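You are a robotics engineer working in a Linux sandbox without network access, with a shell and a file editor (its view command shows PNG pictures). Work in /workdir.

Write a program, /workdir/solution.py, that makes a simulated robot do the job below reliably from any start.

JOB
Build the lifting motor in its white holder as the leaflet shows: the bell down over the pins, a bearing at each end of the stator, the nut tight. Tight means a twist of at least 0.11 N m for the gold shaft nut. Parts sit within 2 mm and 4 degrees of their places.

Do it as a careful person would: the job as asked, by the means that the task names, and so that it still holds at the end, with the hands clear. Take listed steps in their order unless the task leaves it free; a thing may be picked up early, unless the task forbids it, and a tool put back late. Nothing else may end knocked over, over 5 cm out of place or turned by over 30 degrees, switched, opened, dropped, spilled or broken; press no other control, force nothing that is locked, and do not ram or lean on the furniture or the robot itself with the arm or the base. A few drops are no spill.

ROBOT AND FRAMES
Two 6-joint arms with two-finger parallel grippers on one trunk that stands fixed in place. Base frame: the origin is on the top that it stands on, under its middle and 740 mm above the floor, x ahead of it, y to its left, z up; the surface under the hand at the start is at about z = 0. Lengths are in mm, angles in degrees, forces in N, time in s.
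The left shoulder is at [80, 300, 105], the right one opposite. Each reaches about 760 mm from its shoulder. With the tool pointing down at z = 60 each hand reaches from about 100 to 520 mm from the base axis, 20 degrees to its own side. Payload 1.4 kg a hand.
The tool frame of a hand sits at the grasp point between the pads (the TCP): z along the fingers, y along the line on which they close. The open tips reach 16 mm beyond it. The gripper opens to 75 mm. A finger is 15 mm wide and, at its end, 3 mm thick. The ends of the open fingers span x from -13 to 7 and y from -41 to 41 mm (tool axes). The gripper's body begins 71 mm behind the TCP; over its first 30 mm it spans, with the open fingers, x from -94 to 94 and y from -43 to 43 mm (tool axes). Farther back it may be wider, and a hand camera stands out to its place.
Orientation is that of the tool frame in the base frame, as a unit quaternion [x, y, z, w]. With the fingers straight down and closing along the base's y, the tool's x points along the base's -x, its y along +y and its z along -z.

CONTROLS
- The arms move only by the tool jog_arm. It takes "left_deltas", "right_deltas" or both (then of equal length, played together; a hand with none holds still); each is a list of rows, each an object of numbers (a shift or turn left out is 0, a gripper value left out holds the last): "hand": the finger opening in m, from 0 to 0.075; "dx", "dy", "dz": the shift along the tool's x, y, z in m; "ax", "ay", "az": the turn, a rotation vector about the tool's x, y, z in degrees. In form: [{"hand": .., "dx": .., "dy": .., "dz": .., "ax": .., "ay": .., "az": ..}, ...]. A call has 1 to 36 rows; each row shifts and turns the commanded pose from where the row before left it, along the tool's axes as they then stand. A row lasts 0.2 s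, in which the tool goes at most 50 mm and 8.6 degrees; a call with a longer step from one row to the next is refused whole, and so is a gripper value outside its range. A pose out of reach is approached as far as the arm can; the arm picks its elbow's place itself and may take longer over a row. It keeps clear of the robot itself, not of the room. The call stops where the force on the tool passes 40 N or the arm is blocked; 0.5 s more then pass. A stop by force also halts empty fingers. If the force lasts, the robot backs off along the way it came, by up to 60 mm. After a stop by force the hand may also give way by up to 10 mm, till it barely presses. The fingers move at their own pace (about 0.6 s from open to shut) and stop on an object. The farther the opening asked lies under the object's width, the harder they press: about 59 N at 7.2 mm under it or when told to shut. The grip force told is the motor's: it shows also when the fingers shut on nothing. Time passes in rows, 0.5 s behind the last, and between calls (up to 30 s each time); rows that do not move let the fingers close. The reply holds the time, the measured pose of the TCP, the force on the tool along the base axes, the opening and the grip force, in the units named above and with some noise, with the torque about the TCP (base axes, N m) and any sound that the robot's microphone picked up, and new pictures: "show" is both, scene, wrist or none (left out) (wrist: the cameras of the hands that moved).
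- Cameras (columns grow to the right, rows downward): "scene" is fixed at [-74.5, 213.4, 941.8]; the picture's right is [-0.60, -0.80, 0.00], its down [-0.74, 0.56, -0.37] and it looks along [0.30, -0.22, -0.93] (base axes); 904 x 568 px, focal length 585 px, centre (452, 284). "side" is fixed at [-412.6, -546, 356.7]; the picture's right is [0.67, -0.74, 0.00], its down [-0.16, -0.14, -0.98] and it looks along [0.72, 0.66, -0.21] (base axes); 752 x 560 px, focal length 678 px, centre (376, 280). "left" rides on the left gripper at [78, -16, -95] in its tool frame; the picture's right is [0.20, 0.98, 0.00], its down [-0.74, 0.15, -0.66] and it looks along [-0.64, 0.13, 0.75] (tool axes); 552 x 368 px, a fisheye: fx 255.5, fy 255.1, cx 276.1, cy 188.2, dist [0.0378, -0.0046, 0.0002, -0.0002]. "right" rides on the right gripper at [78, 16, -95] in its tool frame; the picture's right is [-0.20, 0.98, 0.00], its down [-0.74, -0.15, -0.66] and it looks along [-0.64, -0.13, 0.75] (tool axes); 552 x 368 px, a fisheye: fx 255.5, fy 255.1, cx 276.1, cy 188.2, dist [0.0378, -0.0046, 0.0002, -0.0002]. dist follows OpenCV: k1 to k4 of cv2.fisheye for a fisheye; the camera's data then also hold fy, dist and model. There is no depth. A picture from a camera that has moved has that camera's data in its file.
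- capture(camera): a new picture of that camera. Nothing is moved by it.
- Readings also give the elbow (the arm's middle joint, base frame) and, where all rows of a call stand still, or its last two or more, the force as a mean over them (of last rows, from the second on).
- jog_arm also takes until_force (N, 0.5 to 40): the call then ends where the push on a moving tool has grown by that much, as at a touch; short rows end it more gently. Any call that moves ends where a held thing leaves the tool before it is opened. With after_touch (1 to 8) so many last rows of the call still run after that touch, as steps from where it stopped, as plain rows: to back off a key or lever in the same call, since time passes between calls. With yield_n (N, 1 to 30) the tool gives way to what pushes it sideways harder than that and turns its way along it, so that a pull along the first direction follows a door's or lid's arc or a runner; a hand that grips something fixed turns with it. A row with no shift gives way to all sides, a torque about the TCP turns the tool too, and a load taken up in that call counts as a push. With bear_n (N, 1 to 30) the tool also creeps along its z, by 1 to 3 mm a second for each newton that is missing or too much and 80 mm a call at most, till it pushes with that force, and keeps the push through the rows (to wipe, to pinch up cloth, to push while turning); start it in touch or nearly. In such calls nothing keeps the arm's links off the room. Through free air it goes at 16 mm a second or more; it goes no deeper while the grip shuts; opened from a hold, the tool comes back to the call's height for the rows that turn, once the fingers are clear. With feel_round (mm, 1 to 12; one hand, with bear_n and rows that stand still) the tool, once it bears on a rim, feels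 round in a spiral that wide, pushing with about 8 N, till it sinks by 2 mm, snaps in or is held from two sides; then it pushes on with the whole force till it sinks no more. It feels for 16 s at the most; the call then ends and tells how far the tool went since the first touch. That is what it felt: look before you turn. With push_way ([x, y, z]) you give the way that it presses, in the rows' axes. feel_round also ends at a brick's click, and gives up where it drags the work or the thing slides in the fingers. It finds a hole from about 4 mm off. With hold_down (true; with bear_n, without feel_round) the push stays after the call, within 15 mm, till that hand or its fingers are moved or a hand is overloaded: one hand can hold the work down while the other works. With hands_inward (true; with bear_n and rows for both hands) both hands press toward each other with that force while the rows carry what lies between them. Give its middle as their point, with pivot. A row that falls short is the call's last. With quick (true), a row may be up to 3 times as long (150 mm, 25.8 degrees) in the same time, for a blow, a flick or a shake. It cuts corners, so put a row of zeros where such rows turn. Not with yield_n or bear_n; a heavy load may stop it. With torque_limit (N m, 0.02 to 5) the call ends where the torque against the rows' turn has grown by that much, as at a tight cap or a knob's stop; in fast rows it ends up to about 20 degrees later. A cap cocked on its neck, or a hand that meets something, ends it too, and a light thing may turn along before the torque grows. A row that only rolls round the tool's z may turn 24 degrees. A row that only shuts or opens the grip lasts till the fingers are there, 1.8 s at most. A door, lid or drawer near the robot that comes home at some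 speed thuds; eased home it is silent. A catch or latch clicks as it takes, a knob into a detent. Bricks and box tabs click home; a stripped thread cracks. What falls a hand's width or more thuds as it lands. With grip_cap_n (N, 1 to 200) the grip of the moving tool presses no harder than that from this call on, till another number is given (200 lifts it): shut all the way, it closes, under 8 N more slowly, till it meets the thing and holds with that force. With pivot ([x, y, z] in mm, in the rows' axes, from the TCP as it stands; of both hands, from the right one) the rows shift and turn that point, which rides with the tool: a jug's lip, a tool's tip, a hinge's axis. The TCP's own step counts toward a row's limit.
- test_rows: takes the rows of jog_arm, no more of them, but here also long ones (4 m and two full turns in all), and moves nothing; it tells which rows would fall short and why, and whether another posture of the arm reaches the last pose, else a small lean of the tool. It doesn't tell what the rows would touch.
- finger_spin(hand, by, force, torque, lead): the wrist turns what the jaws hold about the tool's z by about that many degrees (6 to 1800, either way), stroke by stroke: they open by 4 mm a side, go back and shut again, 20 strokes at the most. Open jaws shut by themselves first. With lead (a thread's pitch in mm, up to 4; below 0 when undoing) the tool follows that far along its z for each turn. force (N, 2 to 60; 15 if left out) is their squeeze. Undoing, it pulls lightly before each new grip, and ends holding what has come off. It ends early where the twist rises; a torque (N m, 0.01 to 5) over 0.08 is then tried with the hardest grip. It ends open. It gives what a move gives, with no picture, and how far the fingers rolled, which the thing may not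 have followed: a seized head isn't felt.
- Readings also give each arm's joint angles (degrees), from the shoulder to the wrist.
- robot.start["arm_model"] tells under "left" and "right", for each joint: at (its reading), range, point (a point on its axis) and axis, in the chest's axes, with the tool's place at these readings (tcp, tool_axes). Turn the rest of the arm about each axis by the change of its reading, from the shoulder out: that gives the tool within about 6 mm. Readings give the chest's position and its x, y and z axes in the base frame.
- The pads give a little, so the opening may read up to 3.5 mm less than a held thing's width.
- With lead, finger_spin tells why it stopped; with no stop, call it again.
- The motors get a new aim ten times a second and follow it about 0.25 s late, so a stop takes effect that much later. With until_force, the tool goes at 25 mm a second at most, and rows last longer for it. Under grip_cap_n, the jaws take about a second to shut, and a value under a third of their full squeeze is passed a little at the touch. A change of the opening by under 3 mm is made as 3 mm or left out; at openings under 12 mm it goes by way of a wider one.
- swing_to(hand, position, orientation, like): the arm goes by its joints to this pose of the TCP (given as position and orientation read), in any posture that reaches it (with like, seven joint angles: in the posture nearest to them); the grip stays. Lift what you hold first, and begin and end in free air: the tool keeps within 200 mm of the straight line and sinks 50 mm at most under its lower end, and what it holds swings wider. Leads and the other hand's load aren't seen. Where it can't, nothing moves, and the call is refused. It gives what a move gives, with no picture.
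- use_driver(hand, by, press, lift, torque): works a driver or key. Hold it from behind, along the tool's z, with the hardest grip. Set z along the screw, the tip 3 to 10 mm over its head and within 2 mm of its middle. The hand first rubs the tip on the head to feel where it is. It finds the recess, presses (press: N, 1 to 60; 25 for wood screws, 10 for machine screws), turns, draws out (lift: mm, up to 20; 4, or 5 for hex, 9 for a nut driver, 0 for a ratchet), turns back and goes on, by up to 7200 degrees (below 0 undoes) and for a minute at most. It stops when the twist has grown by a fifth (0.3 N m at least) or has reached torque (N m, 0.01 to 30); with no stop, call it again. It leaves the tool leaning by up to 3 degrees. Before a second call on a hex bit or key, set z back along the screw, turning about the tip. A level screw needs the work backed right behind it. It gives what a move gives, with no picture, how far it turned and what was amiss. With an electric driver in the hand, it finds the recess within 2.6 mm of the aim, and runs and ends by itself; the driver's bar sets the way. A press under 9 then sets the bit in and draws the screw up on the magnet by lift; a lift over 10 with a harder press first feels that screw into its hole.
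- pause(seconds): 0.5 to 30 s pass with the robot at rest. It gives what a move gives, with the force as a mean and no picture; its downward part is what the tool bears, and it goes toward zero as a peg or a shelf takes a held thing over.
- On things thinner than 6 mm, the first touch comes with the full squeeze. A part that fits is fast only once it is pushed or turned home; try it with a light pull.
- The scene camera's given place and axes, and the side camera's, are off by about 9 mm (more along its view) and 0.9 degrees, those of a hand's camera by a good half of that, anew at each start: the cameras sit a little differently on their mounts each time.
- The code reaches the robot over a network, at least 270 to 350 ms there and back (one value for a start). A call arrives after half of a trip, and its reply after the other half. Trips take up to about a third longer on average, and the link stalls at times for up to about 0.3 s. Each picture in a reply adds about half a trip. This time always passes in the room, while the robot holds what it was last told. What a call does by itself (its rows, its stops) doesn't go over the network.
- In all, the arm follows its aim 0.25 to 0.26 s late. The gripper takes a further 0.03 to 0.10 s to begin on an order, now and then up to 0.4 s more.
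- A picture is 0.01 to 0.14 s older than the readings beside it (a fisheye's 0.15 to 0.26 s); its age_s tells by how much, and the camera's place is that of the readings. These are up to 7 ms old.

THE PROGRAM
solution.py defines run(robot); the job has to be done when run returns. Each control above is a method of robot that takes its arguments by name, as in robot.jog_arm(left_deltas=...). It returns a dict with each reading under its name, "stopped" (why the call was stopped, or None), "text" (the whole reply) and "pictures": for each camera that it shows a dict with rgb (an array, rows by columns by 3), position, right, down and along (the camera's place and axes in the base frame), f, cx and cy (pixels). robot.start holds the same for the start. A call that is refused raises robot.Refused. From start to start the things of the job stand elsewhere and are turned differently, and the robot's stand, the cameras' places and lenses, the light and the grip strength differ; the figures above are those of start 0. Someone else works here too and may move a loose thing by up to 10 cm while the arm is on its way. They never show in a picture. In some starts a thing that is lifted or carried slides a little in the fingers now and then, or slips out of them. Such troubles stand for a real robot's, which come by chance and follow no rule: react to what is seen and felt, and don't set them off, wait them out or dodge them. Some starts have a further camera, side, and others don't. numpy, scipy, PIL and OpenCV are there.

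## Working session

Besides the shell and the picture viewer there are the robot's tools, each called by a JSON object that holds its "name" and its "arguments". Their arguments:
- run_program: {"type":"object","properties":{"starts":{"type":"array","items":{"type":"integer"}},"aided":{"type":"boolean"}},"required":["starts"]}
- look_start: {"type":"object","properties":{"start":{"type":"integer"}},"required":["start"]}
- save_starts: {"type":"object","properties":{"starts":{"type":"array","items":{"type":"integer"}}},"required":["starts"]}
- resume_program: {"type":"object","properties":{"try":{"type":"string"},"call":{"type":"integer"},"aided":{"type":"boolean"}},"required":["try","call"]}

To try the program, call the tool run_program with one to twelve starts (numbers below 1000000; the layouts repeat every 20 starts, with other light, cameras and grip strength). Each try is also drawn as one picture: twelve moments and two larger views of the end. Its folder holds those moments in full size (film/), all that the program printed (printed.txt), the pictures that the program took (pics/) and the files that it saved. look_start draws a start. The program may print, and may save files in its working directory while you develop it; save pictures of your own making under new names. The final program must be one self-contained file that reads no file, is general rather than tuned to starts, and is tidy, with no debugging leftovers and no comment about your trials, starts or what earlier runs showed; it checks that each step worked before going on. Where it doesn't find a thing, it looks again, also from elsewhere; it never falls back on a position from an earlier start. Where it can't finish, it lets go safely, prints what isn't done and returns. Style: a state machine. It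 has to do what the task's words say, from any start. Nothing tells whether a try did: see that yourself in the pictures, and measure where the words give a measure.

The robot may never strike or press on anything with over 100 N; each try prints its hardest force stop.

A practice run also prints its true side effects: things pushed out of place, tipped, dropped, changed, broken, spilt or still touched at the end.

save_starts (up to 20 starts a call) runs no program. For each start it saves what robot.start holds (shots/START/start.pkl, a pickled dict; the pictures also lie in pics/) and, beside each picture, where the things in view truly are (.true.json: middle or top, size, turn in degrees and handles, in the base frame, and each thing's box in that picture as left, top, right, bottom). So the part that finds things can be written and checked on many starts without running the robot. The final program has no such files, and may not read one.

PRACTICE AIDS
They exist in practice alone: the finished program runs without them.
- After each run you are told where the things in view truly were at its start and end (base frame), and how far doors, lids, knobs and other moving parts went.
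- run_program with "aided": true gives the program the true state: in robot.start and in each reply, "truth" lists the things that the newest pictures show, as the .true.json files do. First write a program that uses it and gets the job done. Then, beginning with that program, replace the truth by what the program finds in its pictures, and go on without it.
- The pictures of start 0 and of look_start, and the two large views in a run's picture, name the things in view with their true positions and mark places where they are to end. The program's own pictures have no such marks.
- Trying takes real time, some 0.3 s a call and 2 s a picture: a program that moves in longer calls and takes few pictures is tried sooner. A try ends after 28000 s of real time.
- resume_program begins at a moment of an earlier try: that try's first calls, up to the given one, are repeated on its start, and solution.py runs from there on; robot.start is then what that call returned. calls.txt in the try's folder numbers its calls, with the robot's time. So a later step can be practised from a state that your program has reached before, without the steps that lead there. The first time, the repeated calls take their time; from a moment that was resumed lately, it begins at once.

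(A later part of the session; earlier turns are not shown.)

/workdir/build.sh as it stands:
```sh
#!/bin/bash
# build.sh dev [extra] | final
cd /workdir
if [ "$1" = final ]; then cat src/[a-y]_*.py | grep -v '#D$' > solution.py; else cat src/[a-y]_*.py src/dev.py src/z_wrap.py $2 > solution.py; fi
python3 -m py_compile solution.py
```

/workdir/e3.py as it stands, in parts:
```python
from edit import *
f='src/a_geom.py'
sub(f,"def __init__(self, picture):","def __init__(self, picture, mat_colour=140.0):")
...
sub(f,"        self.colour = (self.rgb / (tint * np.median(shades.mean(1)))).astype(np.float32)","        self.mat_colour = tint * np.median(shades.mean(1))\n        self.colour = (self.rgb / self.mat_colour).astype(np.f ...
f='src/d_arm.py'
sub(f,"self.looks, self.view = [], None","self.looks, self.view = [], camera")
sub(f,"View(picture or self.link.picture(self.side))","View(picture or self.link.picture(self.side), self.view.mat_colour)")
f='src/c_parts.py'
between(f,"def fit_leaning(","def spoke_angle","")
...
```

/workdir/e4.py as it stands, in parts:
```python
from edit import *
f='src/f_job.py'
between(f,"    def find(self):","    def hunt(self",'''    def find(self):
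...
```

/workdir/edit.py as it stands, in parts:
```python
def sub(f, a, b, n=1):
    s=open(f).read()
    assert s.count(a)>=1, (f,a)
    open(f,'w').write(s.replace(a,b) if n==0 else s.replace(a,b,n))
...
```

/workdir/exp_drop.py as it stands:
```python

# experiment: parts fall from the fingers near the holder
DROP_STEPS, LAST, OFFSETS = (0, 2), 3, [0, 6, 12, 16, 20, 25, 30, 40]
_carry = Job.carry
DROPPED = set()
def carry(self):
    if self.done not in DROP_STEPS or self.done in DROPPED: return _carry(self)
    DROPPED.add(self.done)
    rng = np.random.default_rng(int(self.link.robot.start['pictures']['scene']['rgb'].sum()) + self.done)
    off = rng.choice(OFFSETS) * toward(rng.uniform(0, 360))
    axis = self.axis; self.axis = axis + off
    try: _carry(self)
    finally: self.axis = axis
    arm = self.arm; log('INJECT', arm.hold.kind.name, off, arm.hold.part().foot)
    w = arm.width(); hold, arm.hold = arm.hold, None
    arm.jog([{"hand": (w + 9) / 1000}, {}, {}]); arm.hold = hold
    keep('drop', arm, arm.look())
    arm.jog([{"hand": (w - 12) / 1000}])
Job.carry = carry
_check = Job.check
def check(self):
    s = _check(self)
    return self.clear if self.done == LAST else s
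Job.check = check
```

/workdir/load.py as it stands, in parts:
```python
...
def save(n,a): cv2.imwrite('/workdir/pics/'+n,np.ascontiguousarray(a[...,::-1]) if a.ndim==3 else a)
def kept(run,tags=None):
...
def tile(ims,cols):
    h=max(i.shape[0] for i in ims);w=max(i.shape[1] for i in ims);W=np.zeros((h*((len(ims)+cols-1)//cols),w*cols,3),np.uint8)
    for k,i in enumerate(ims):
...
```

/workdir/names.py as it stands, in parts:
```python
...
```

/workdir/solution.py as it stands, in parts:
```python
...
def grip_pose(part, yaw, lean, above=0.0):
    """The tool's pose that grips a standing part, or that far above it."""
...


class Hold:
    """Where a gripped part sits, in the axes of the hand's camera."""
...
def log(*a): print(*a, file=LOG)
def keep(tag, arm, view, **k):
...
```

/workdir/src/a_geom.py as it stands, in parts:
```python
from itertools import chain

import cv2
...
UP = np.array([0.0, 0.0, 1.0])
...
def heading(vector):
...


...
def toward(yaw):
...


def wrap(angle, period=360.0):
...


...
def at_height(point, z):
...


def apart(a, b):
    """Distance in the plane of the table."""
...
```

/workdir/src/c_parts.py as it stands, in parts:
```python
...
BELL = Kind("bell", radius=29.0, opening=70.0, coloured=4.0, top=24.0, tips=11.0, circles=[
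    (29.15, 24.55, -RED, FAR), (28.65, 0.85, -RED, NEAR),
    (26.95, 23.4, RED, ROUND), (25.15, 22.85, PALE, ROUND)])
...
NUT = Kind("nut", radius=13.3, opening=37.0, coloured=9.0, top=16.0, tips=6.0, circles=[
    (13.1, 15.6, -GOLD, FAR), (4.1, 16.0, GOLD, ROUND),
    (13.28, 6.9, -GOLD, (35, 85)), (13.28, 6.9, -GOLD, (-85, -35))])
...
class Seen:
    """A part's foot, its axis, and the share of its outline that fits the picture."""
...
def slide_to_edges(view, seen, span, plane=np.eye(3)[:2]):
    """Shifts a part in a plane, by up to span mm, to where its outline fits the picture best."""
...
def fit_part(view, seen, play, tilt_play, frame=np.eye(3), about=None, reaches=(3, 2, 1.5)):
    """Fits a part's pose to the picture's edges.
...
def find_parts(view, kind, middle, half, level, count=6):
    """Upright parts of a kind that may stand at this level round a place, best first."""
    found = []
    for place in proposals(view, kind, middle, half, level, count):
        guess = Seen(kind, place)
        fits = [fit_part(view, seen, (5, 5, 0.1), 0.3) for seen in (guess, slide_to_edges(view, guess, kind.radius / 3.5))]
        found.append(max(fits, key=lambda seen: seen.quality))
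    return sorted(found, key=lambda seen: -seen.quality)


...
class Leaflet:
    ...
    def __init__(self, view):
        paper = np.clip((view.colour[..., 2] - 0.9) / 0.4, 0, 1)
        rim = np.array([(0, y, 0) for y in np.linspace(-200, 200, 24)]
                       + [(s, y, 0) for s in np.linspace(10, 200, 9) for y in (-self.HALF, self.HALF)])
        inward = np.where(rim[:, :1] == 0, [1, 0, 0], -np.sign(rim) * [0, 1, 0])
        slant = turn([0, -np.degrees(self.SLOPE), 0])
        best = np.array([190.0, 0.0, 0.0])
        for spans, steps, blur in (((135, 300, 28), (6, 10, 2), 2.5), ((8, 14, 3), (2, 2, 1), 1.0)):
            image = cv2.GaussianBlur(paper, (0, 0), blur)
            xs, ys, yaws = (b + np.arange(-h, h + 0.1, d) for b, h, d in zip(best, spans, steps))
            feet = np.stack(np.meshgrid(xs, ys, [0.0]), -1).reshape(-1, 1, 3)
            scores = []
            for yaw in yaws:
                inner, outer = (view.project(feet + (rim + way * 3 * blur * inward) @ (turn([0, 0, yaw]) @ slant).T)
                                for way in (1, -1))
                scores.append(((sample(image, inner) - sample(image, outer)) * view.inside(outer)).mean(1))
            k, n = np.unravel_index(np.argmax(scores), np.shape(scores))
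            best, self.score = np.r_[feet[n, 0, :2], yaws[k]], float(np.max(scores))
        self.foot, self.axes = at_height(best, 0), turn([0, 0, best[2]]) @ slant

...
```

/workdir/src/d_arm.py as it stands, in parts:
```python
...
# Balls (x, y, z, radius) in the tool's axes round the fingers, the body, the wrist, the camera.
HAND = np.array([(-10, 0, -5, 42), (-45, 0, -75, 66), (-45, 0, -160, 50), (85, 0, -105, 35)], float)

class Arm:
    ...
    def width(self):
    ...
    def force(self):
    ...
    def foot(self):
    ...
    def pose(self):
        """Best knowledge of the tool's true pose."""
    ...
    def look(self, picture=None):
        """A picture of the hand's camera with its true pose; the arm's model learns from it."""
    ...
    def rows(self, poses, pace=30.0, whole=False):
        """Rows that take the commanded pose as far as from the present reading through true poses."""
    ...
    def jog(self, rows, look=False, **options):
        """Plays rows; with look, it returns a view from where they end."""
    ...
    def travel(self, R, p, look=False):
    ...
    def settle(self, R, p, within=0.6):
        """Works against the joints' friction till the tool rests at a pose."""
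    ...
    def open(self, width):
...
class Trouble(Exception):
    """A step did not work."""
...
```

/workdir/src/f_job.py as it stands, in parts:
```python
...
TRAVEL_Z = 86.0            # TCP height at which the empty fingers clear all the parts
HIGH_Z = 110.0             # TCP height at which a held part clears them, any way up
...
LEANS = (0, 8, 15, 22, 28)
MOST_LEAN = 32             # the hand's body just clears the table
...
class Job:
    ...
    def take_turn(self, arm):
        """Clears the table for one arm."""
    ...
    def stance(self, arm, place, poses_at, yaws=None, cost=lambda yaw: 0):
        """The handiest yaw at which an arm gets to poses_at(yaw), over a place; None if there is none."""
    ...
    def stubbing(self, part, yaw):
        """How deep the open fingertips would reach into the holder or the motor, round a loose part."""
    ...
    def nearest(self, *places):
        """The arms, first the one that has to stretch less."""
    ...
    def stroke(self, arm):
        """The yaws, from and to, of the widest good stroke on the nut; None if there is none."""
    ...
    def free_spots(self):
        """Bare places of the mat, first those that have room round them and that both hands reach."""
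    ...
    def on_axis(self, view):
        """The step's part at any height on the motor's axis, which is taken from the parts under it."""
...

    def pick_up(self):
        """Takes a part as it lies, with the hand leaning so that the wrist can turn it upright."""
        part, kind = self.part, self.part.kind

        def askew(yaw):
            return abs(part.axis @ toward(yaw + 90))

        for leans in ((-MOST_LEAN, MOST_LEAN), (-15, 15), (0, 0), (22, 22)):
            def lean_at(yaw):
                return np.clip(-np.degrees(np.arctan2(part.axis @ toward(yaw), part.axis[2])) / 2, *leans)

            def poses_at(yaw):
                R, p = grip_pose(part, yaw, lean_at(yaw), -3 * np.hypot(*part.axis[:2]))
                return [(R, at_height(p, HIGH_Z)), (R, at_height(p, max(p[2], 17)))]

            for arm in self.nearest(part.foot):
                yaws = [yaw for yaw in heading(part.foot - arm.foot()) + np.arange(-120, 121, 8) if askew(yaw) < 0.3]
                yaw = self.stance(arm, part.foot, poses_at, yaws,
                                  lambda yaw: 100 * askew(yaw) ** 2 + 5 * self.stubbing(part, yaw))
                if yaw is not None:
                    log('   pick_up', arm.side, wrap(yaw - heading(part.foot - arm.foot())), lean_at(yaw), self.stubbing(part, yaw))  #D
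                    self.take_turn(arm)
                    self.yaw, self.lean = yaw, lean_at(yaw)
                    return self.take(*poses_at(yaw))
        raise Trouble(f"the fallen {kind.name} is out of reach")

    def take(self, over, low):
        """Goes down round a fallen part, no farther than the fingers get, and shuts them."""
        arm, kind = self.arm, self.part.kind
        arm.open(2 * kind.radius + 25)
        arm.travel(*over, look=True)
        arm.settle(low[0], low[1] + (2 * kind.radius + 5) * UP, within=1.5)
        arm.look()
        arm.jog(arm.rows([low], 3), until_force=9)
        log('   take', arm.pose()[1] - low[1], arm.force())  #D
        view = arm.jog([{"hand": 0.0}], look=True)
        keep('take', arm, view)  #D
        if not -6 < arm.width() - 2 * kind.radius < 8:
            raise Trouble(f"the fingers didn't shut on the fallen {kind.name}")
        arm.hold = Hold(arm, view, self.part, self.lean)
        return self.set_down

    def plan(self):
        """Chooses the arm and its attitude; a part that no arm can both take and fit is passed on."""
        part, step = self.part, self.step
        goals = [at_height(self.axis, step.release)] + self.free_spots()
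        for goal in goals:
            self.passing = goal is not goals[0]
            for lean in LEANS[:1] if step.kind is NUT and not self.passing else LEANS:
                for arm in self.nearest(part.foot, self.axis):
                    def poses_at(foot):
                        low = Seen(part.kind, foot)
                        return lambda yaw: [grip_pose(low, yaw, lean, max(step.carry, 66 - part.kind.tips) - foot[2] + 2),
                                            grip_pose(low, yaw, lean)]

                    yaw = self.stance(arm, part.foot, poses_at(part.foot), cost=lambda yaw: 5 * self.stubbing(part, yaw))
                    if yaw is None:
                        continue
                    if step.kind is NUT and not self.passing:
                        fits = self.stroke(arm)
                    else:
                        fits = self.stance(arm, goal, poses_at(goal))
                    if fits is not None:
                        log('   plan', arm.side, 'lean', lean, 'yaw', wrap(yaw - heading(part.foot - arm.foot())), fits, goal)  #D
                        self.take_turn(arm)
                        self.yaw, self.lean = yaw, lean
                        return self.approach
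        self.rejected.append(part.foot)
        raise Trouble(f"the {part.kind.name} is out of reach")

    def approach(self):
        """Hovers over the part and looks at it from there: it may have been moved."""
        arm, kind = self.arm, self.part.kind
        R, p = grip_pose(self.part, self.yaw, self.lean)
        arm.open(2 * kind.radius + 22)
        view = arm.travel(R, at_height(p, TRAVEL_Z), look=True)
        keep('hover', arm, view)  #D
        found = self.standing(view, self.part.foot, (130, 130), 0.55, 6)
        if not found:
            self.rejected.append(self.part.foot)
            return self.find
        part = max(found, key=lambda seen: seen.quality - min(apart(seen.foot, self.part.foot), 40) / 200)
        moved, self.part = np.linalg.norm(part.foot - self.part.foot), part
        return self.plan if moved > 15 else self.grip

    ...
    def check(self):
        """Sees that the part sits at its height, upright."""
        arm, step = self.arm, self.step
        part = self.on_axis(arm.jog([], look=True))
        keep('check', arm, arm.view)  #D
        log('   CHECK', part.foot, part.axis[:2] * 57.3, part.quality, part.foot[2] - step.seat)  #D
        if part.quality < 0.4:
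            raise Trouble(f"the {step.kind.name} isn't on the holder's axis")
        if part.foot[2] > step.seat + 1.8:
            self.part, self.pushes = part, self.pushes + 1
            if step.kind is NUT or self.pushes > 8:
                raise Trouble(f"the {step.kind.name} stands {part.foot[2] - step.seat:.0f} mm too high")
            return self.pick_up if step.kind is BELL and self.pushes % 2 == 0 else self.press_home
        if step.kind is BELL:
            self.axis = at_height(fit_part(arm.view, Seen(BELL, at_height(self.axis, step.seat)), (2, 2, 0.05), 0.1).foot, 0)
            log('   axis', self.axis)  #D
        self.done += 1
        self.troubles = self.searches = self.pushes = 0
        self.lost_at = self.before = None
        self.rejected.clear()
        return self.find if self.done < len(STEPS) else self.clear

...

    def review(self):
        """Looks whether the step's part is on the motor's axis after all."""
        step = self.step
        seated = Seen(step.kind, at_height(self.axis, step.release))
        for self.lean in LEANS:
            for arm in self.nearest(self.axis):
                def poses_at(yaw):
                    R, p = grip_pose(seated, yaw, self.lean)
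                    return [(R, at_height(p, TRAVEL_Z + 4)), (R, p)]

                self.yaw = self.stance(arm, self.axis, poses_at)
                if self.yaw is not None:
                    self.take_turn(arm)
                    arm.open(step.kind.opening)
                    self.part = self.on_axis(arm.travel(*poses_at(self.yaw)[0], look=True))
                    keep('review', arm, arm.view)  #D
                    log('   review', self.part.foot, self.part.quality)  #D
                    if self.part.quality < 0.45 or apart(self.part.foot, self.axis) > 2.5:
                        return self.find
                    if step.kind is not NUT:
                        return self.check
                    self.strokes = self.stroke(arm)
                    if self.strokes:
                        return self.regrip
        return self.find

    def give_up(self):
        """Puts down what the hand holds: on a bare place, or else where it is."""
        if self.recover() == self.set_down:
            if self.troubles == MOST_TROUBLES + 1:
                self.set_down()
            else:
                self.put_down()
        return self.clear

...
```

```bash
cd /workdir && sed -n 40,58p runs/022_start13/log.txt; sed -n 250,272p runs/022_start5/log.txt; cat runs/022_start13/calls.txt | sed -n 54,64p | cut -c1-400; cat show.py; ls runs/022_start13 runs/022_start13/film
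```

```text
  95.7 review 48
        lock False 333 0.89 0.5 0.3
   review [-2.65 -1.16 16.27] 0.35625
  99.4 find 51
   found []
   found []
 104.1 hunt 54
   newcomers [[116.   -2.   14.5]] [0.78]
        lock False 208 0.94 1.5 0.4
        lock False 233 0.91 1.1 0.3
   stray [116.  -2.   0.] [106.27 -10.04  35.79] 135.71845579655263 67.85762023568635 0.8483118841204028
 119.7 pick_up 59
TROUBLE the fallen bell is out of reach
 119.7 recover 59
 119.7 find 59
   found []
   found []
 127.5 hunt 62
   newcomers [[116.   -2.   14.5]] [0.79]
        lock False 169 0.83 1.0 0.3
TROUBLE the stator slipped out of the fingers
 345.6 recover 199
 348.3 review 201
        lock False 185 0.91 1.0 0.1
   under [-0.12  0.24  7.99] 0.8375
   review [-1.32 -1.79 13.59] 0.37575757575757573
 356.1 find 215
   found []
   found []
 361.9 hunt 218
   newcomers [[-136.  -460.    11.2]
 [ -78.   182.    11.2]] [0.29 0.56]
        lock False 231 0.97 1.4 0.1
        lock False 221 0.83 1.2 0.6
   stray [-78. 182.   0.] [-88.75 200.95  25.41] 98.8884724784177 -98.3008919203219 0.5031238779174148
 380.9 pick_up 223
TROUBLE the fallen stator is out of reach
 380.9 recover 245
 380.9 find 245
   found []
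   found []
 396.2 hunt 248
54 105.2 s capture
55 106.1 s test_rows
56 106.6 s test_rows
57 107.7 s jog_arm
58 112.6 s jog_arm
59 119.7 s jog_arm
60 127.5 s jog_arm
61 128.0 s capture
62 128.9 s capture
63 129.8 s test_rows
64 130.2 s test_rows
from load import *
# show.py run scale cols idx/tags...
K=kept(sys.argv[1]);sc=float(sys.argv[2]);ims=[]
for i,k in enumerate(K):
    if k['tag'] in sys.argv[4:] or str(i) in sys.argv[4:]:
        a=cv2.resize(np.ascontiguousarray(k['view'].rgb[90:330,140:440]),None,fx=sc,fy=sc,interpolation=cv2.INTER_CUBIC);cv2.putText(a,f"{i} {k['tag']}",(3,14),0,.5,(255,255,0),1,cv2.LINE_AA);ims.append(a)
save('m.png',tile(ims,int(sys.argv[3])))
runs/022_start13:
calls.txt
film
film.png
keep.pkl
log.txt
pics
printed.txt
solution.py

runs/022_start13/film:
00_0s.png
01_24s.png
02_51s.png
03_71s.png
04_93s.png
05_113s.png
06_142s.png
07_164s.png
08_195s.png
09_218s.png
10_253s.png
11_283s.png
```

```bash
cd /workdir && cat load.py | head -40; python3 - <<'E'
from load import *
import glob
ims=[]
for r in ('022_start13','022_start5'):
    K=kept(r)
    L=[k for k in K if k['tag']=='lying']
    for k in L[-2:]:
        ims.append(np.ascontiguousarray(k['view'].rgb))
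save('m.png',tile(ims,2))
E
```

```text
import glob
for _f in sorted(glob.glob('/workdir/src/[a-y]_*.py'))+['/workdir/src/dev.py']:
    exec(compile(open(_f).read(),_f,'exec'))
import json
def save(n,a): cv2.imwrite('/workdir/pics/'+n,np.ascontiguousarray(a[...,::-1]) if a.ndim==3 else a)
def kept(run,tags=None):
    K=pickle.load(open(glob.glob(f'/workdir/runs/{run}/keep.pkl')[0],'rb'))
    if tags: K=[k for k in K if k['tag'] in tags]
    for k in K:
        v=View.__new__(View);v.__dict__.update(k['view']);v.grey=np.log(v.rgb.astype(np.float32).mean(2)+8);k['view']=v
        v.colour=(v.rgb/140).astype(np.float32)
        if run.startswith('004') and k['tag']!='scene': v.t=v.t-[.3,1.4,0];v.tool=(v.tool[0],v.tool[1]-[.3,1.4,0])
        R,t=v.R,v.t;lock_on_mat(v,(2,));v.R,v.t=R,t
    return K
def tile(ims,cols):
    h=max(i.shape[0] for i in ims);w=max(i.shape[1] for i in ims);W=np.zeros((h*((len(ims)+cols-1)//cols),w*cols,3),np.uint8)
    for k,i in enumerate(ims):
        if i.ndim==2: i=np.dstack([i]*3)
        W[(k//cols)*h:(k//cols)*h+i.shape[0],(k%cols)*w:(k%cols)*w+i.shape[1]]=i
    return W
def zoom(v,mid,half,sc,curves=(),label=None,gamma=1,img=None):
    u0,v0=mid[0]-half,mid[1]-half;M=np.array([[sc,0,-u0*sc],[0,sc,-v0*sc]],float)
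    a=cv2.warpAffine(v.rgb if img is None else img,M,(int(2*half*sc),)*2,flags=cv2.INTER_CUBIC)
    if gamma!=1: a=(255*(a/255.)**gamma).astype(np.uint8)
    cols=[(0,255,0),(0,255,255),(255,0,255),(255,255,0),(255,255,255)]
    for i,c in enumerate(curves):
        for p in (np.reshape(c,(-1,2))-[u0,v0])*sc: cv2.circle(a,(int(p[0]*16),int(p[1]*16)),12,cols[i%5],-1,cv2.LINE_AA,4)
    if label: cv2.putText(a,str(label),(3,14),0,.5,(255,255,0),1,cv2.LINE_AA)
    return a
def circ(c,r,n=40,R=np.eye(3)):
    a=np.linspace(0,2*np.pi,n,endpoint=False);return np.asarray(c,float)+np.c_[r*np.cos(a),r*np.sin(a),0*a]@R.T
def scenes():
    out=[]
    for d,T,p in pickle.load(open('/workdir/scenes.pkl','rb')):
        v=View.__new__(View);v.__dict__.update(d);out.append((v,T,p))
    return out
def pic(f):
    d=json.load(open(f[:-4]+'.json'));d['rgb']=cv2.imread(f)[...,::-1].copy();return d
def calib_sets(pattern):
    for d in sorted(glob.glob('/workdir/runs/'+pattern)):
```

View /workdir/pics/m.png

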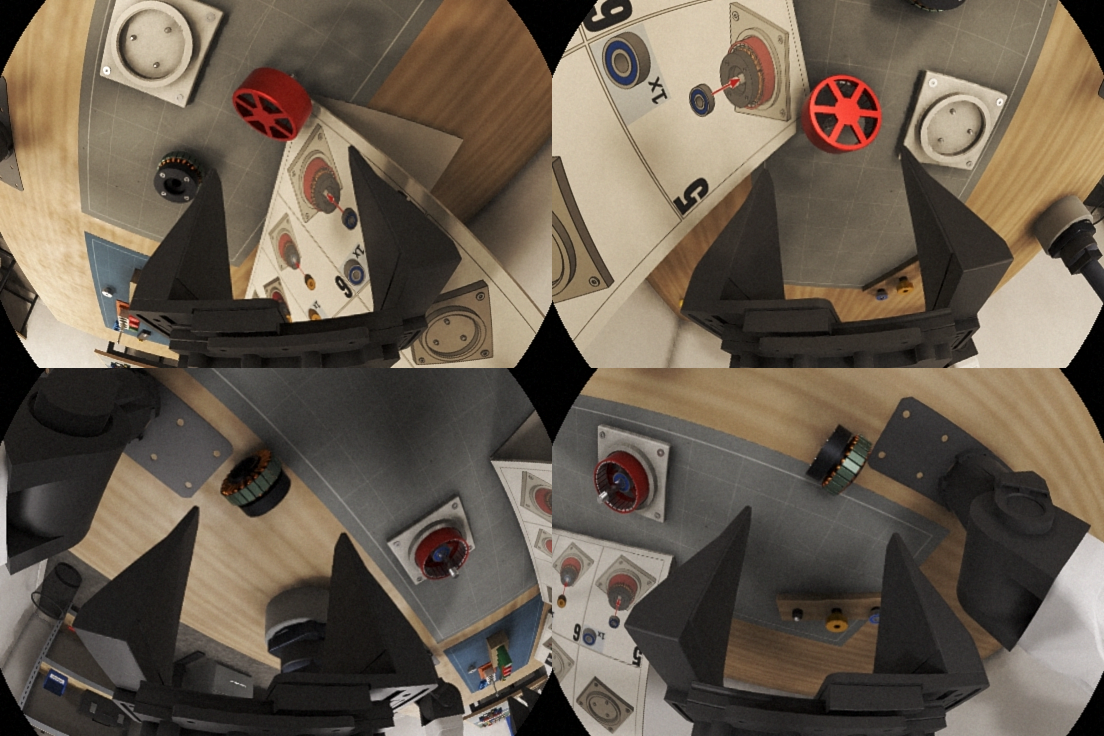

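```bash
cd /workdir && cat edit.py && python3 - <<'E'
from edit import *
sub('src/a_geom.py','from itertools import chain\n','''"""Builds the lifting motor in its holder: bell, bearing, stator, bearing, nut.

The cutting mat's lines give the true pose of every camera, so each arm calibrates itself
as it looks. Parts are found, followed in the fingers and checked in their seats by fitting
their circles to the pictures. The class Job is the state machine.
"""

from itertools import chain, product
''')
sub('src/d_arm.py','''HAND = np.array([(-10, 0, -5, 42), (-45, 0, -75, 66), (-45, 0, -160, 50), (85, 0, -105, 35)], float)''',
'''HAND = np.array([(-5, 38, 4, 14), (-5, -38, 4, 14), (-20, 32, -30, 30), (-20, -32, -30, 30),
                 (-45, 0, -75, 66), (-45, 0, -160, 50), (85, 0, -105, 35)], float)''')
sub('src/c_parts.py','''            best, self.score = np.r_[feet[n, 0, :2], yaws[k]], float(np.max(scores))''','''            best = np.r_[feet[n, 0, :2], yaws[k]]''')
s=open('src/f_job.py').read()
a=s.index('    def pick_up(self):');b=s.index('    def plan(self):')
s=s[:a]+'''    def pick_up(self):
        """Takes a part as it lies: at best across its axis, leaning so that the wrist can turn it upright."""
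        part, kind = self.part, self.part.kind

        def askew(yaw):
            return abs(part.axis @ toward(yaw + 90))

        def cost(yaw):
            return 100 * (askew(yaw) * (1 - askew(yaw) ** 2)) ** 2 + 5 * self.stubbing(part, yaw)

        lean_ranges = (-MOST_LEAN, MOST_LEAN), (-15, 15), (0, 0), (22, 22), (-18, -18)
        for across, leans, arm in product((True, False), lean_ranges, self.nearest(part.foot)):
            def lean_at(yaw):
                wanted = -np.degrees(np.arctan2(part.axis @ toward(yaw), part.axis[2])) / 2
                return np.clip(wanted * across, *leans)

            def poses_at(yaw):
                R, p = grip_pose(part, yaw, lean_at(yaw), -3 * np.hypot(*part.axis[:2]))
                return [(R, at_height(p, HIGH_Z)), (R, at_height(p, max(p[2], 17)))]

            yaws = heading(part.foot - arm.foot()) + np.arange(-120, 121, 8)
            yaw = self.stance(arm, part.foot, poses_at, [yaw for yaw in yaws if (askew(yaw) < 0.3) == across], cost)
            if yaw is not None:
                log('   pick_up', arm.side, across, wrap(yaw - heading(part.foot - arm.foot())), lean_at(yaw), self.stubbing(part, yaw))  #D
                self.take_turn(arm)
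                self.yaw, self.lean = yaw, lean_at(yaw)
                return self.take(*poses_at(yaw))
        raise Trouble(f"the fallen {kind.name} is out of reach")

    def take(self, over, low):
        """Goes down round a fallen part, no farther than the fingers get, and shuts them."""
        arm, kind = self.arm, self.part.kind
        arm.open(2 * kind.radius + 25)
        arm.travel(*over, look=True)
        arm.settle(low[0], low[1] + (2 * kind.radius + 5) * UP, within=1.5)
        arm.look()
        arm.jog(arm.rows([low], 3), until_force=9)
        log('   take', arm.pose()[1] - low[1], arm.force())  #D
        view = arm.jog([{"hand": 0.0}], look=True)
        keep('take', arm, view)  #D
        if not kind.top - 4 < arm.width() < 2 * kind.radius + 10:
            raise Trouble(f"the fingers didn't shut on the fallen {kind.name}")
        arm.hold = Hold(arm, view, self.part, self.lean)
        return self.set_down

'''+s[b:]
a=s.index('    def review(self):');b=s.index('    def give_up(self):')
s=s[:a]+'''    def review(self):
        """Looks whether the step's part is on the motor's axis after all."""
        step = self.step
        seated = Seen(step.kind, at_height(self.axis, step.release))
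        for lean, arm in product(LEANS, self.nearest(self.axis)):
            def poses_at(yaw):
                R, p = grip_pose(seated, yaw, lean)
                return [(R, at_height(p, TRAVEL_Z + 4)), (R, p)]

            yaw = self.stance(arm, self.axis, poses_at)
            if yaw is None:
                continue
            self.take_turn(arm)
            self.yaw, self.lean = yaw, lean
            arm.open(step.kind.opening)
            self.part = self.on_axis(arm.travel(*poses_at(yaw)[0], look=True))
            keep('review', arm, arm.view)  #D
            log('   review', self.part.foot, self.part.quality)  #D
            if self.part.quality < 0.45 or apart(self.part.foot, self.axis) > 2.5:
                break
            if step.kind is not NUT:
                return self.check
            self.strokes = self.stroke(arm)
            if self.strokes:
                return self.regrip
        return self.find

'''+s[b:]
a=s.index('    def plan(self):');b=s.index('    def approach(self):')
s=s[:a]+'''    def plan(self):
        """Chooses the arm and its attitude; a part that no arm can both take and fit is passed on."""
        part, step = self.part, self.step
        goals = [at_height(self.axis, step.release)] + self.free_spots()
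        for goal, lean, arm in product(goals, LEANS, self.nearest(part.foot, self.axis)):
            def poses_at(foot):
                low, rise = Seen(part.kind, foot), max(step.carry, 66 - part.kind.tips) - foot[2] + 2
                return lambda yaw: [grip_pose(low, yaw, lean, rise), grip_pose(low, yaw, lean)]

            self.passing = goal is not goals[0]
            screwing = step.kind is NUT and not self.passing
            if screwing and lean:
                continue
            yaw = self.stance(arm, part.foot, poses_at(part.foot), cost=lambda yaw: 5 * self.stubbing(part, yaw))
            if yaw is None or (self.stroke(arm) if screwing else self.stance(arm, goal, poses_at(goal))) is None:
                continue
            log('   plan', arm.side, 'lean', lean, 'yaw', wrap(yaw - heading(part.foot - arm.foot())), goal)  #D
            self.take_turn(arm)
            self.yaw, self.lean = yaw, lean
            return self.approach
        self.rejected.append(part.foot)
        raise Trouble(f"the {part.kind.name} is out of reach")

'''+s[b:]
open('src/f_job.py','w').write(s)
E
./build.sh final && python3 names.py; awk 'length>120{print FILENAME": "FNR": "length}' solution.py; ./build.sh dev exp_drop.py
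```

```text
def sub(f, a, b, n=1):
    s=open(f).read()
    assert s.count(a)>=1, (f,a)
    open(f,'w').write(s.replace(a,b) if n==0 else s.replace(a,b,n))
def between(f, a, b, new):
    s=open(f).read();i=s.index(a);j=s.index(b,i) if b else len(s)
    open(f,'w').write(s[:i]+new+s[j:])
undefined set()
unused {'__init__', '_'}
attrs unread set()
self attrs unknown set()
solution.py: 463: 123
solution.py: 1534: 125
```

{"name": "run_program", "arguments": {"starts": [5,13,3,9]}}

```text
start 5: the program ran to its end; ended at 549 s after 329 calls; force stops 0; side effects: none; picture: runs/023_start5/film.png
truly, at the start (base frame, mm): red motor bell middle [230.0, 127.0, 24.0], turned 174.0 degrees; ball bearing middle [248.0, 305.0, 24.0], turned -62.0 degrees; wound stator middle [68.0, -86.0, 16.0], turned -150.0 degrees; ball bearing middle [295.0, 216.0, 24.0], turned -62.0 degrees; gold shaft nut middle [272.0, 261.0, 28.0], turned 118.0 degrees; green cell middle [234.0, -411.0, 41.0], turned 90.0 degrees; bearing peg board middle [272.0, 261.0, 13.0], turned -62.0 degrees; leaflet middle [414.0, -141.0, 133.0], turned -79.0 degrees; green cell middle [234.0, -457.0, 41.0], turned 90.0 degrees; wooden cell rack middle [234.0, -480.0, 15.0], turned -90.0 degrees; green cell middle [234.0, -503.0, 41.0], turned 90.0 degrees; spring clamp middle [481.0, 489.0, 13.0], turned 125.0 degrees; green cell middle [234.0, -549.0, 41.0], turned 90.0 degrees; silver thumb nut middle [154.0, -545.0, 8.0], turned 90.0 degrees; white pack shell middle [199.0, -680.0, 49.0], turned -90.0 degrees; leaflet middle [488.0, -680.0, 133.0], turned -90.0 degrees
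truly, at the end (base frame, mm): red motor bell middle [184.0, -10.0, 32.0], turned 151.0 degrees; ball bearing middle [249.0, 305.0, 24.0], turned -62.0 degrees; wound stator middle [184.0, -10.0, 31.0], turned 141.0 degrees; ball bearing middle [183.0, -10.0, 19.0], turned -114.0 degrees; gold shaft nut middle [272.0, 261.0, 28.0], turned 118.0 degrees; green cell middle [234.0, -411.0, 41.0], turned 90.0 degrees; green cell middle [234.0, -457.0, 41.0], turned 90.0 degrees; green cell middle [234.0, -503.0, 41.0], turned 90.0 degrees; wooden cell rack middle [234.0, -480.0, 15.0], turned -90.0 degrees; green cell middle [234.0, -549.0, 41.0], turned 90.0 degrees; silver thumb nut middle [154.0, -545.0, 8.0], turned 90.0 degrees; bearing peg board middle [272.0, 261.0, 13.0], turned -62.0 degrees; white pack shell middle [199.0, -680.0, 49.0], turned -90.0 degrees; spring clamp middle [481.0, 489.0, 13.0], turned 125.0 degrees; leaflet middle [414.0, -141.0, 133.0], turned -79.0 degrees; leaflet middle [488.0, -680.0, 133.0], turned -90.0 degrees
carry: the bell slipped out of the fingers
carry: the stator slipped out of the fingers
Not done: the upper bearing; the nut, tight

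start 13: the program ran to its end; ended at 760 s after 403 calls; force stops 0; side effects: none; picture: runs/023_start13/film.png
truly, at the start (base frame, mm): red motor bell middle [241.0, -9.0, 24.0], turned -116.0 degrees; ball bearing middle [269.0, 198.0, 24.0], turned -120.0 degrees; wound stator middle [345.0, -227.0, 16.0], turned -76.0 degrees; ball bearing middle [219.0, 111.0, 24.0], turned -120.0 degrees; gold shaft nut middle [244.0, 154.0, 28.0], turned 60.0 degrees; leaflet middle [564.0, -272.0, 133.0], turned -74.0 degrees; bearing peg board middle [244.0, 154.0, 13.0], turned -120.0 degrees; spring clamp middle [581.0, 389.0, 13.0], turned 125.0 degrees; green cell middle [334.0, -511.0, 41.0], turned 90.0 degrees; green cell middle [334.0, -557.0, 41.0], turned 90.0 degrees; wooden cell rack middle [334.0, -580.0, 15.0], turned -90.0 degrees; green cell middle [334.0, -603.0, 41.0], turned 90.0 degrees; green cell middle [334.0, -649.0, 41.0], turned 90.0 degrees; silver thumb nut middle [254.0, -645.0, 8.0], turned 90.0 degrees
truly, at the end (base frame, mm): red motor bell middle [284.0, -110.0, 32.0], turned 90.0 degrees; ball bearing middle [284.0, -110.0, 19.0], turned -156.0 degrees; wound stator middle [283.0, -110.0, 31.0], turned -156.0 degrees; ball bearing middle [219.0, 111.0, 24.0], turned -120.0 degrees; gold shaft nut middle [244.0, 154.0, 28.0], turned 60.0 degrees; green cell middle [334.0, -511.0, 41.0], turned 90.0 degrees; green cell middle [334.0, -557.0, 41.0], turned 90.0 degrees; bearing peg board middle [244.0, 154.0, 13.0], turned -120.0 degrees; wooden cell rack middle [334.0, -580.0, 15.0], turned -90.0 degrees; green cell middle [334.0, -603.0, 41.0], turned 90.0 degrees; silver thumb nut middle [254.0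, -645.0, 8.0], turned 90.0 degrees; green cell middle [334.0, -649.0, 41.0], turned 90.0 degrees; spring clamp middle [581.0, 389.0, 13.0], turned 125.0 degrees; white pack shell middle [299.0, -780.0, 49.0], turned -90.0 degrees; leaflet middle [564.0, -272.0, 133.0], turned -74.0 degrees
carry: the bell slipped out of the fingers
lower: the bell doesn't go down past 14 mm
carry: the stator slipped out of the fingers
Not done: the upper bearing; the nut, tight

start 3: the program ran to its end; ended at 537 s after 285 calls; force stops 0; side effects: none; picture: runs/023_start3/film.png
truly, at the start (base frame, mm): red motor bell middle [118.0, -67.0, 24.0], turned 41.0 degrees; ball bearing middle [114.0, 119.0, 24.0], turned -57.0 degrees; wound stator middle [287.0, -134.0, 16.0], turned -45.0 degrees; ball bearing middle [169.0, 35.0, 24.0], turned -57.0 degrees; gold shaft nut middle [141.0, 77.0, 28.0], turned 123.0 degrees; leaflet middle [513.0, -238.0, 133.0], turned -95.0 degrees; spring clamp middle [481.0, 339.0, 13.0], turned 125.0 degrees; green cell middle [234.0, -561.0, 41.0], turned 90.0 degrees; bearing peg board middle [141.0, 77.0, 13.0], turned -57.0 degrees; green cell middle [234.0, -607.0, 41.0], turned 90.0 degrees; wooden cell rack middle [234.0, -630.0, 15.0], turned -90.0 degrees; green cell middle [234.0, -653.0, 41.0], turned 90.0 degrees; green cell middle [234.0, -699.0, 41.0], turned 90.0 degrees
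truly, at the end (base frame, mm): red motor bell middle [184.0, -160.0, 32.0], turned 30.0 degrees; ball bearing middle [114.0, 119.0, 24.0], turned -57.0 degrees; wound stator middle [184.0, -159.0, 31.0], turned -29.0 degrees; ball bearing middle [184.0, -159.0, 19.0], turned -95.0 degrees; gold shaft nut middle [141.0, 77.0, 28.0], turned 123.0 degrees; green cell middle [234.0, -561.0, 41.0], turned 90.0 degrees; green cell middle [234.0, -607.0, 41.0], turned 90.0 degrees; wooden cell rack middle [234.0, -630.0, 15.0], turned -90.0 degrees; green cell middle [234.0, -653.0, 41.0], turned 90.0 degrees; spring clamp middle [481.0, 339.0, 13.0], turned 125.0 degrees; green cell middle [234.0, -699.0, 41.0], turned 90.0 degrees; bearing peg board middle [141.0, 77.0, 13.0], turned -57.0 degrees; silver thumb nut middle [154.0, -695.0, 8.0], turned 90.0 degrees; leaflet middle [513.0, -238.0, 133.0], turned -95.0 degrees; white pack shell middle [199.0, -830.0, 49.0], turned -90.0 degrees
carry: the bell slipped out of the fingers
carry: the stator slipped out of the fingers
set_down: the stator slipped out of the fingers
Not done: the upper bearing; the nut, tight

start 9: the program ran to its end; ended at 425 s after 248 calls; force stops 0; side effects: none; picture: runs/023_start9/film.png
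truly, at the start (base frame, mm): red motor bell middle [197.0, -14.0, 24.0], turned 141.0 degrees; ball bearing middle [326.0, 132.0, 24.0], turned -106.0 degrees; wound stator middle [223.0, -278.0, 16.0], turned 103.0 degrees; ball bearing middle [298.0, 36.0, 24.0], turned -106.0 degrees; gold shaft nut middle [312.0, 84.0, 28.0], turned 74.0 degrees; leaflet middle [608.0, -286.0, 133.0], turned -98.0 degrees; spring clamp middle [581.0, 339.0, 13.0], turned 125.0 degrees; bearing peg board middle [312.0, 84.0, 13.0], turned -106.0 degrees; green cell middle [334.0, -561.0, 41.0], turned 90.0 degrees; green cell middle [334.0, -607.0, 41.0], turned 90.0 degrees; wooden cell rack middle [334.0, -630.0, 15.0], turned -90.0 degrees; green cell middle [334.0, -653.0, 41.0], turned 90.0 degrees; green cell middle [334.0, -699.0, 41.0], turned 90.0 degrees; silver thumb nut middle [254.0, -695.0, 8.0], turned 90.0 degrees
truly, at the end (base frame, mm): red motor bell middle [284.0, -161.0, 32.0], turned 90.0 degrees; ball bearing middle [284.0, -161.0, 19.0], turned -136.0 degrees; wound stator middle [284.0, -161.0, 31.0], turned 164.0 degrees; ball bearing middle [298.0, 36.0, 24.0], turned -106.0 degrees; gold shaft nut middle [312.0, 84.0, 28.0], turned 74.0 degrees; green cell middle [334.0, -561.0, 41.0], turned 90.0 degrees; green cell middle [334.0, -607.0, 41.0], turned 90.0 degrees; bearing peg board middle [312.0, 84.0, 13.0], turned -106.0 degrees; wooden cell rack middle [334.0, -630.0, 15.0], turned -90.0 degrees; green cell middle [334.0, -653.0, 41.0], turned 90.0 degrees; silver thumb nut middle [254.0, -695.0, 8.0], turned 90.0 degrees; green cell middle [334.0, -699.0, 41.0], turned 90.0 degrees; spring clamp middle [581.0, 339.0, 13.0], turned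 125.0 degrees; white pack shell middle [299.0, -830.0, 49.0], turned -90.0 degrees; leaflet middle [608.0, -286.0, 133.0], turned -98.0 degrees
carry: the bell slipped out of the fingers
carry: the stator slipped out of the fingers
Not done: the upper bearing; the nut, tight
```

```bash
cd /workdir && python3 - <<'E'
from edit import *
sub('src/c_parts.py','''        fits = [fit_part(view, seen, (5, 5, 0.1), 0.3) for seen in (guess, slide_to_edges(view, guess, kind.radius / 3.5))]
''','''        starts = guess, slide_to_edges(view, guess, kind.radius / 3.5)
        fits = [fit_part(view, seen, (5, 5, 0.1), 0.3) for seen in starts]
''')
sub('src/f_job.py','''            self.axis = at_height(fit_part(arm.view, Seen(BELL, at_height(self.axis, step.seat)), (2, 2, 0.05), 0.1).foot, 0)
''','''            bell = fit_part(arm.view, Seen(BELL, at_height(self.axis, step.seat)), (2, 2, 0.05), 0.1)
            self.axis = at_height(bell.foot, 0)
''')
E
./build.sh dev
```

```text
(no output)
```

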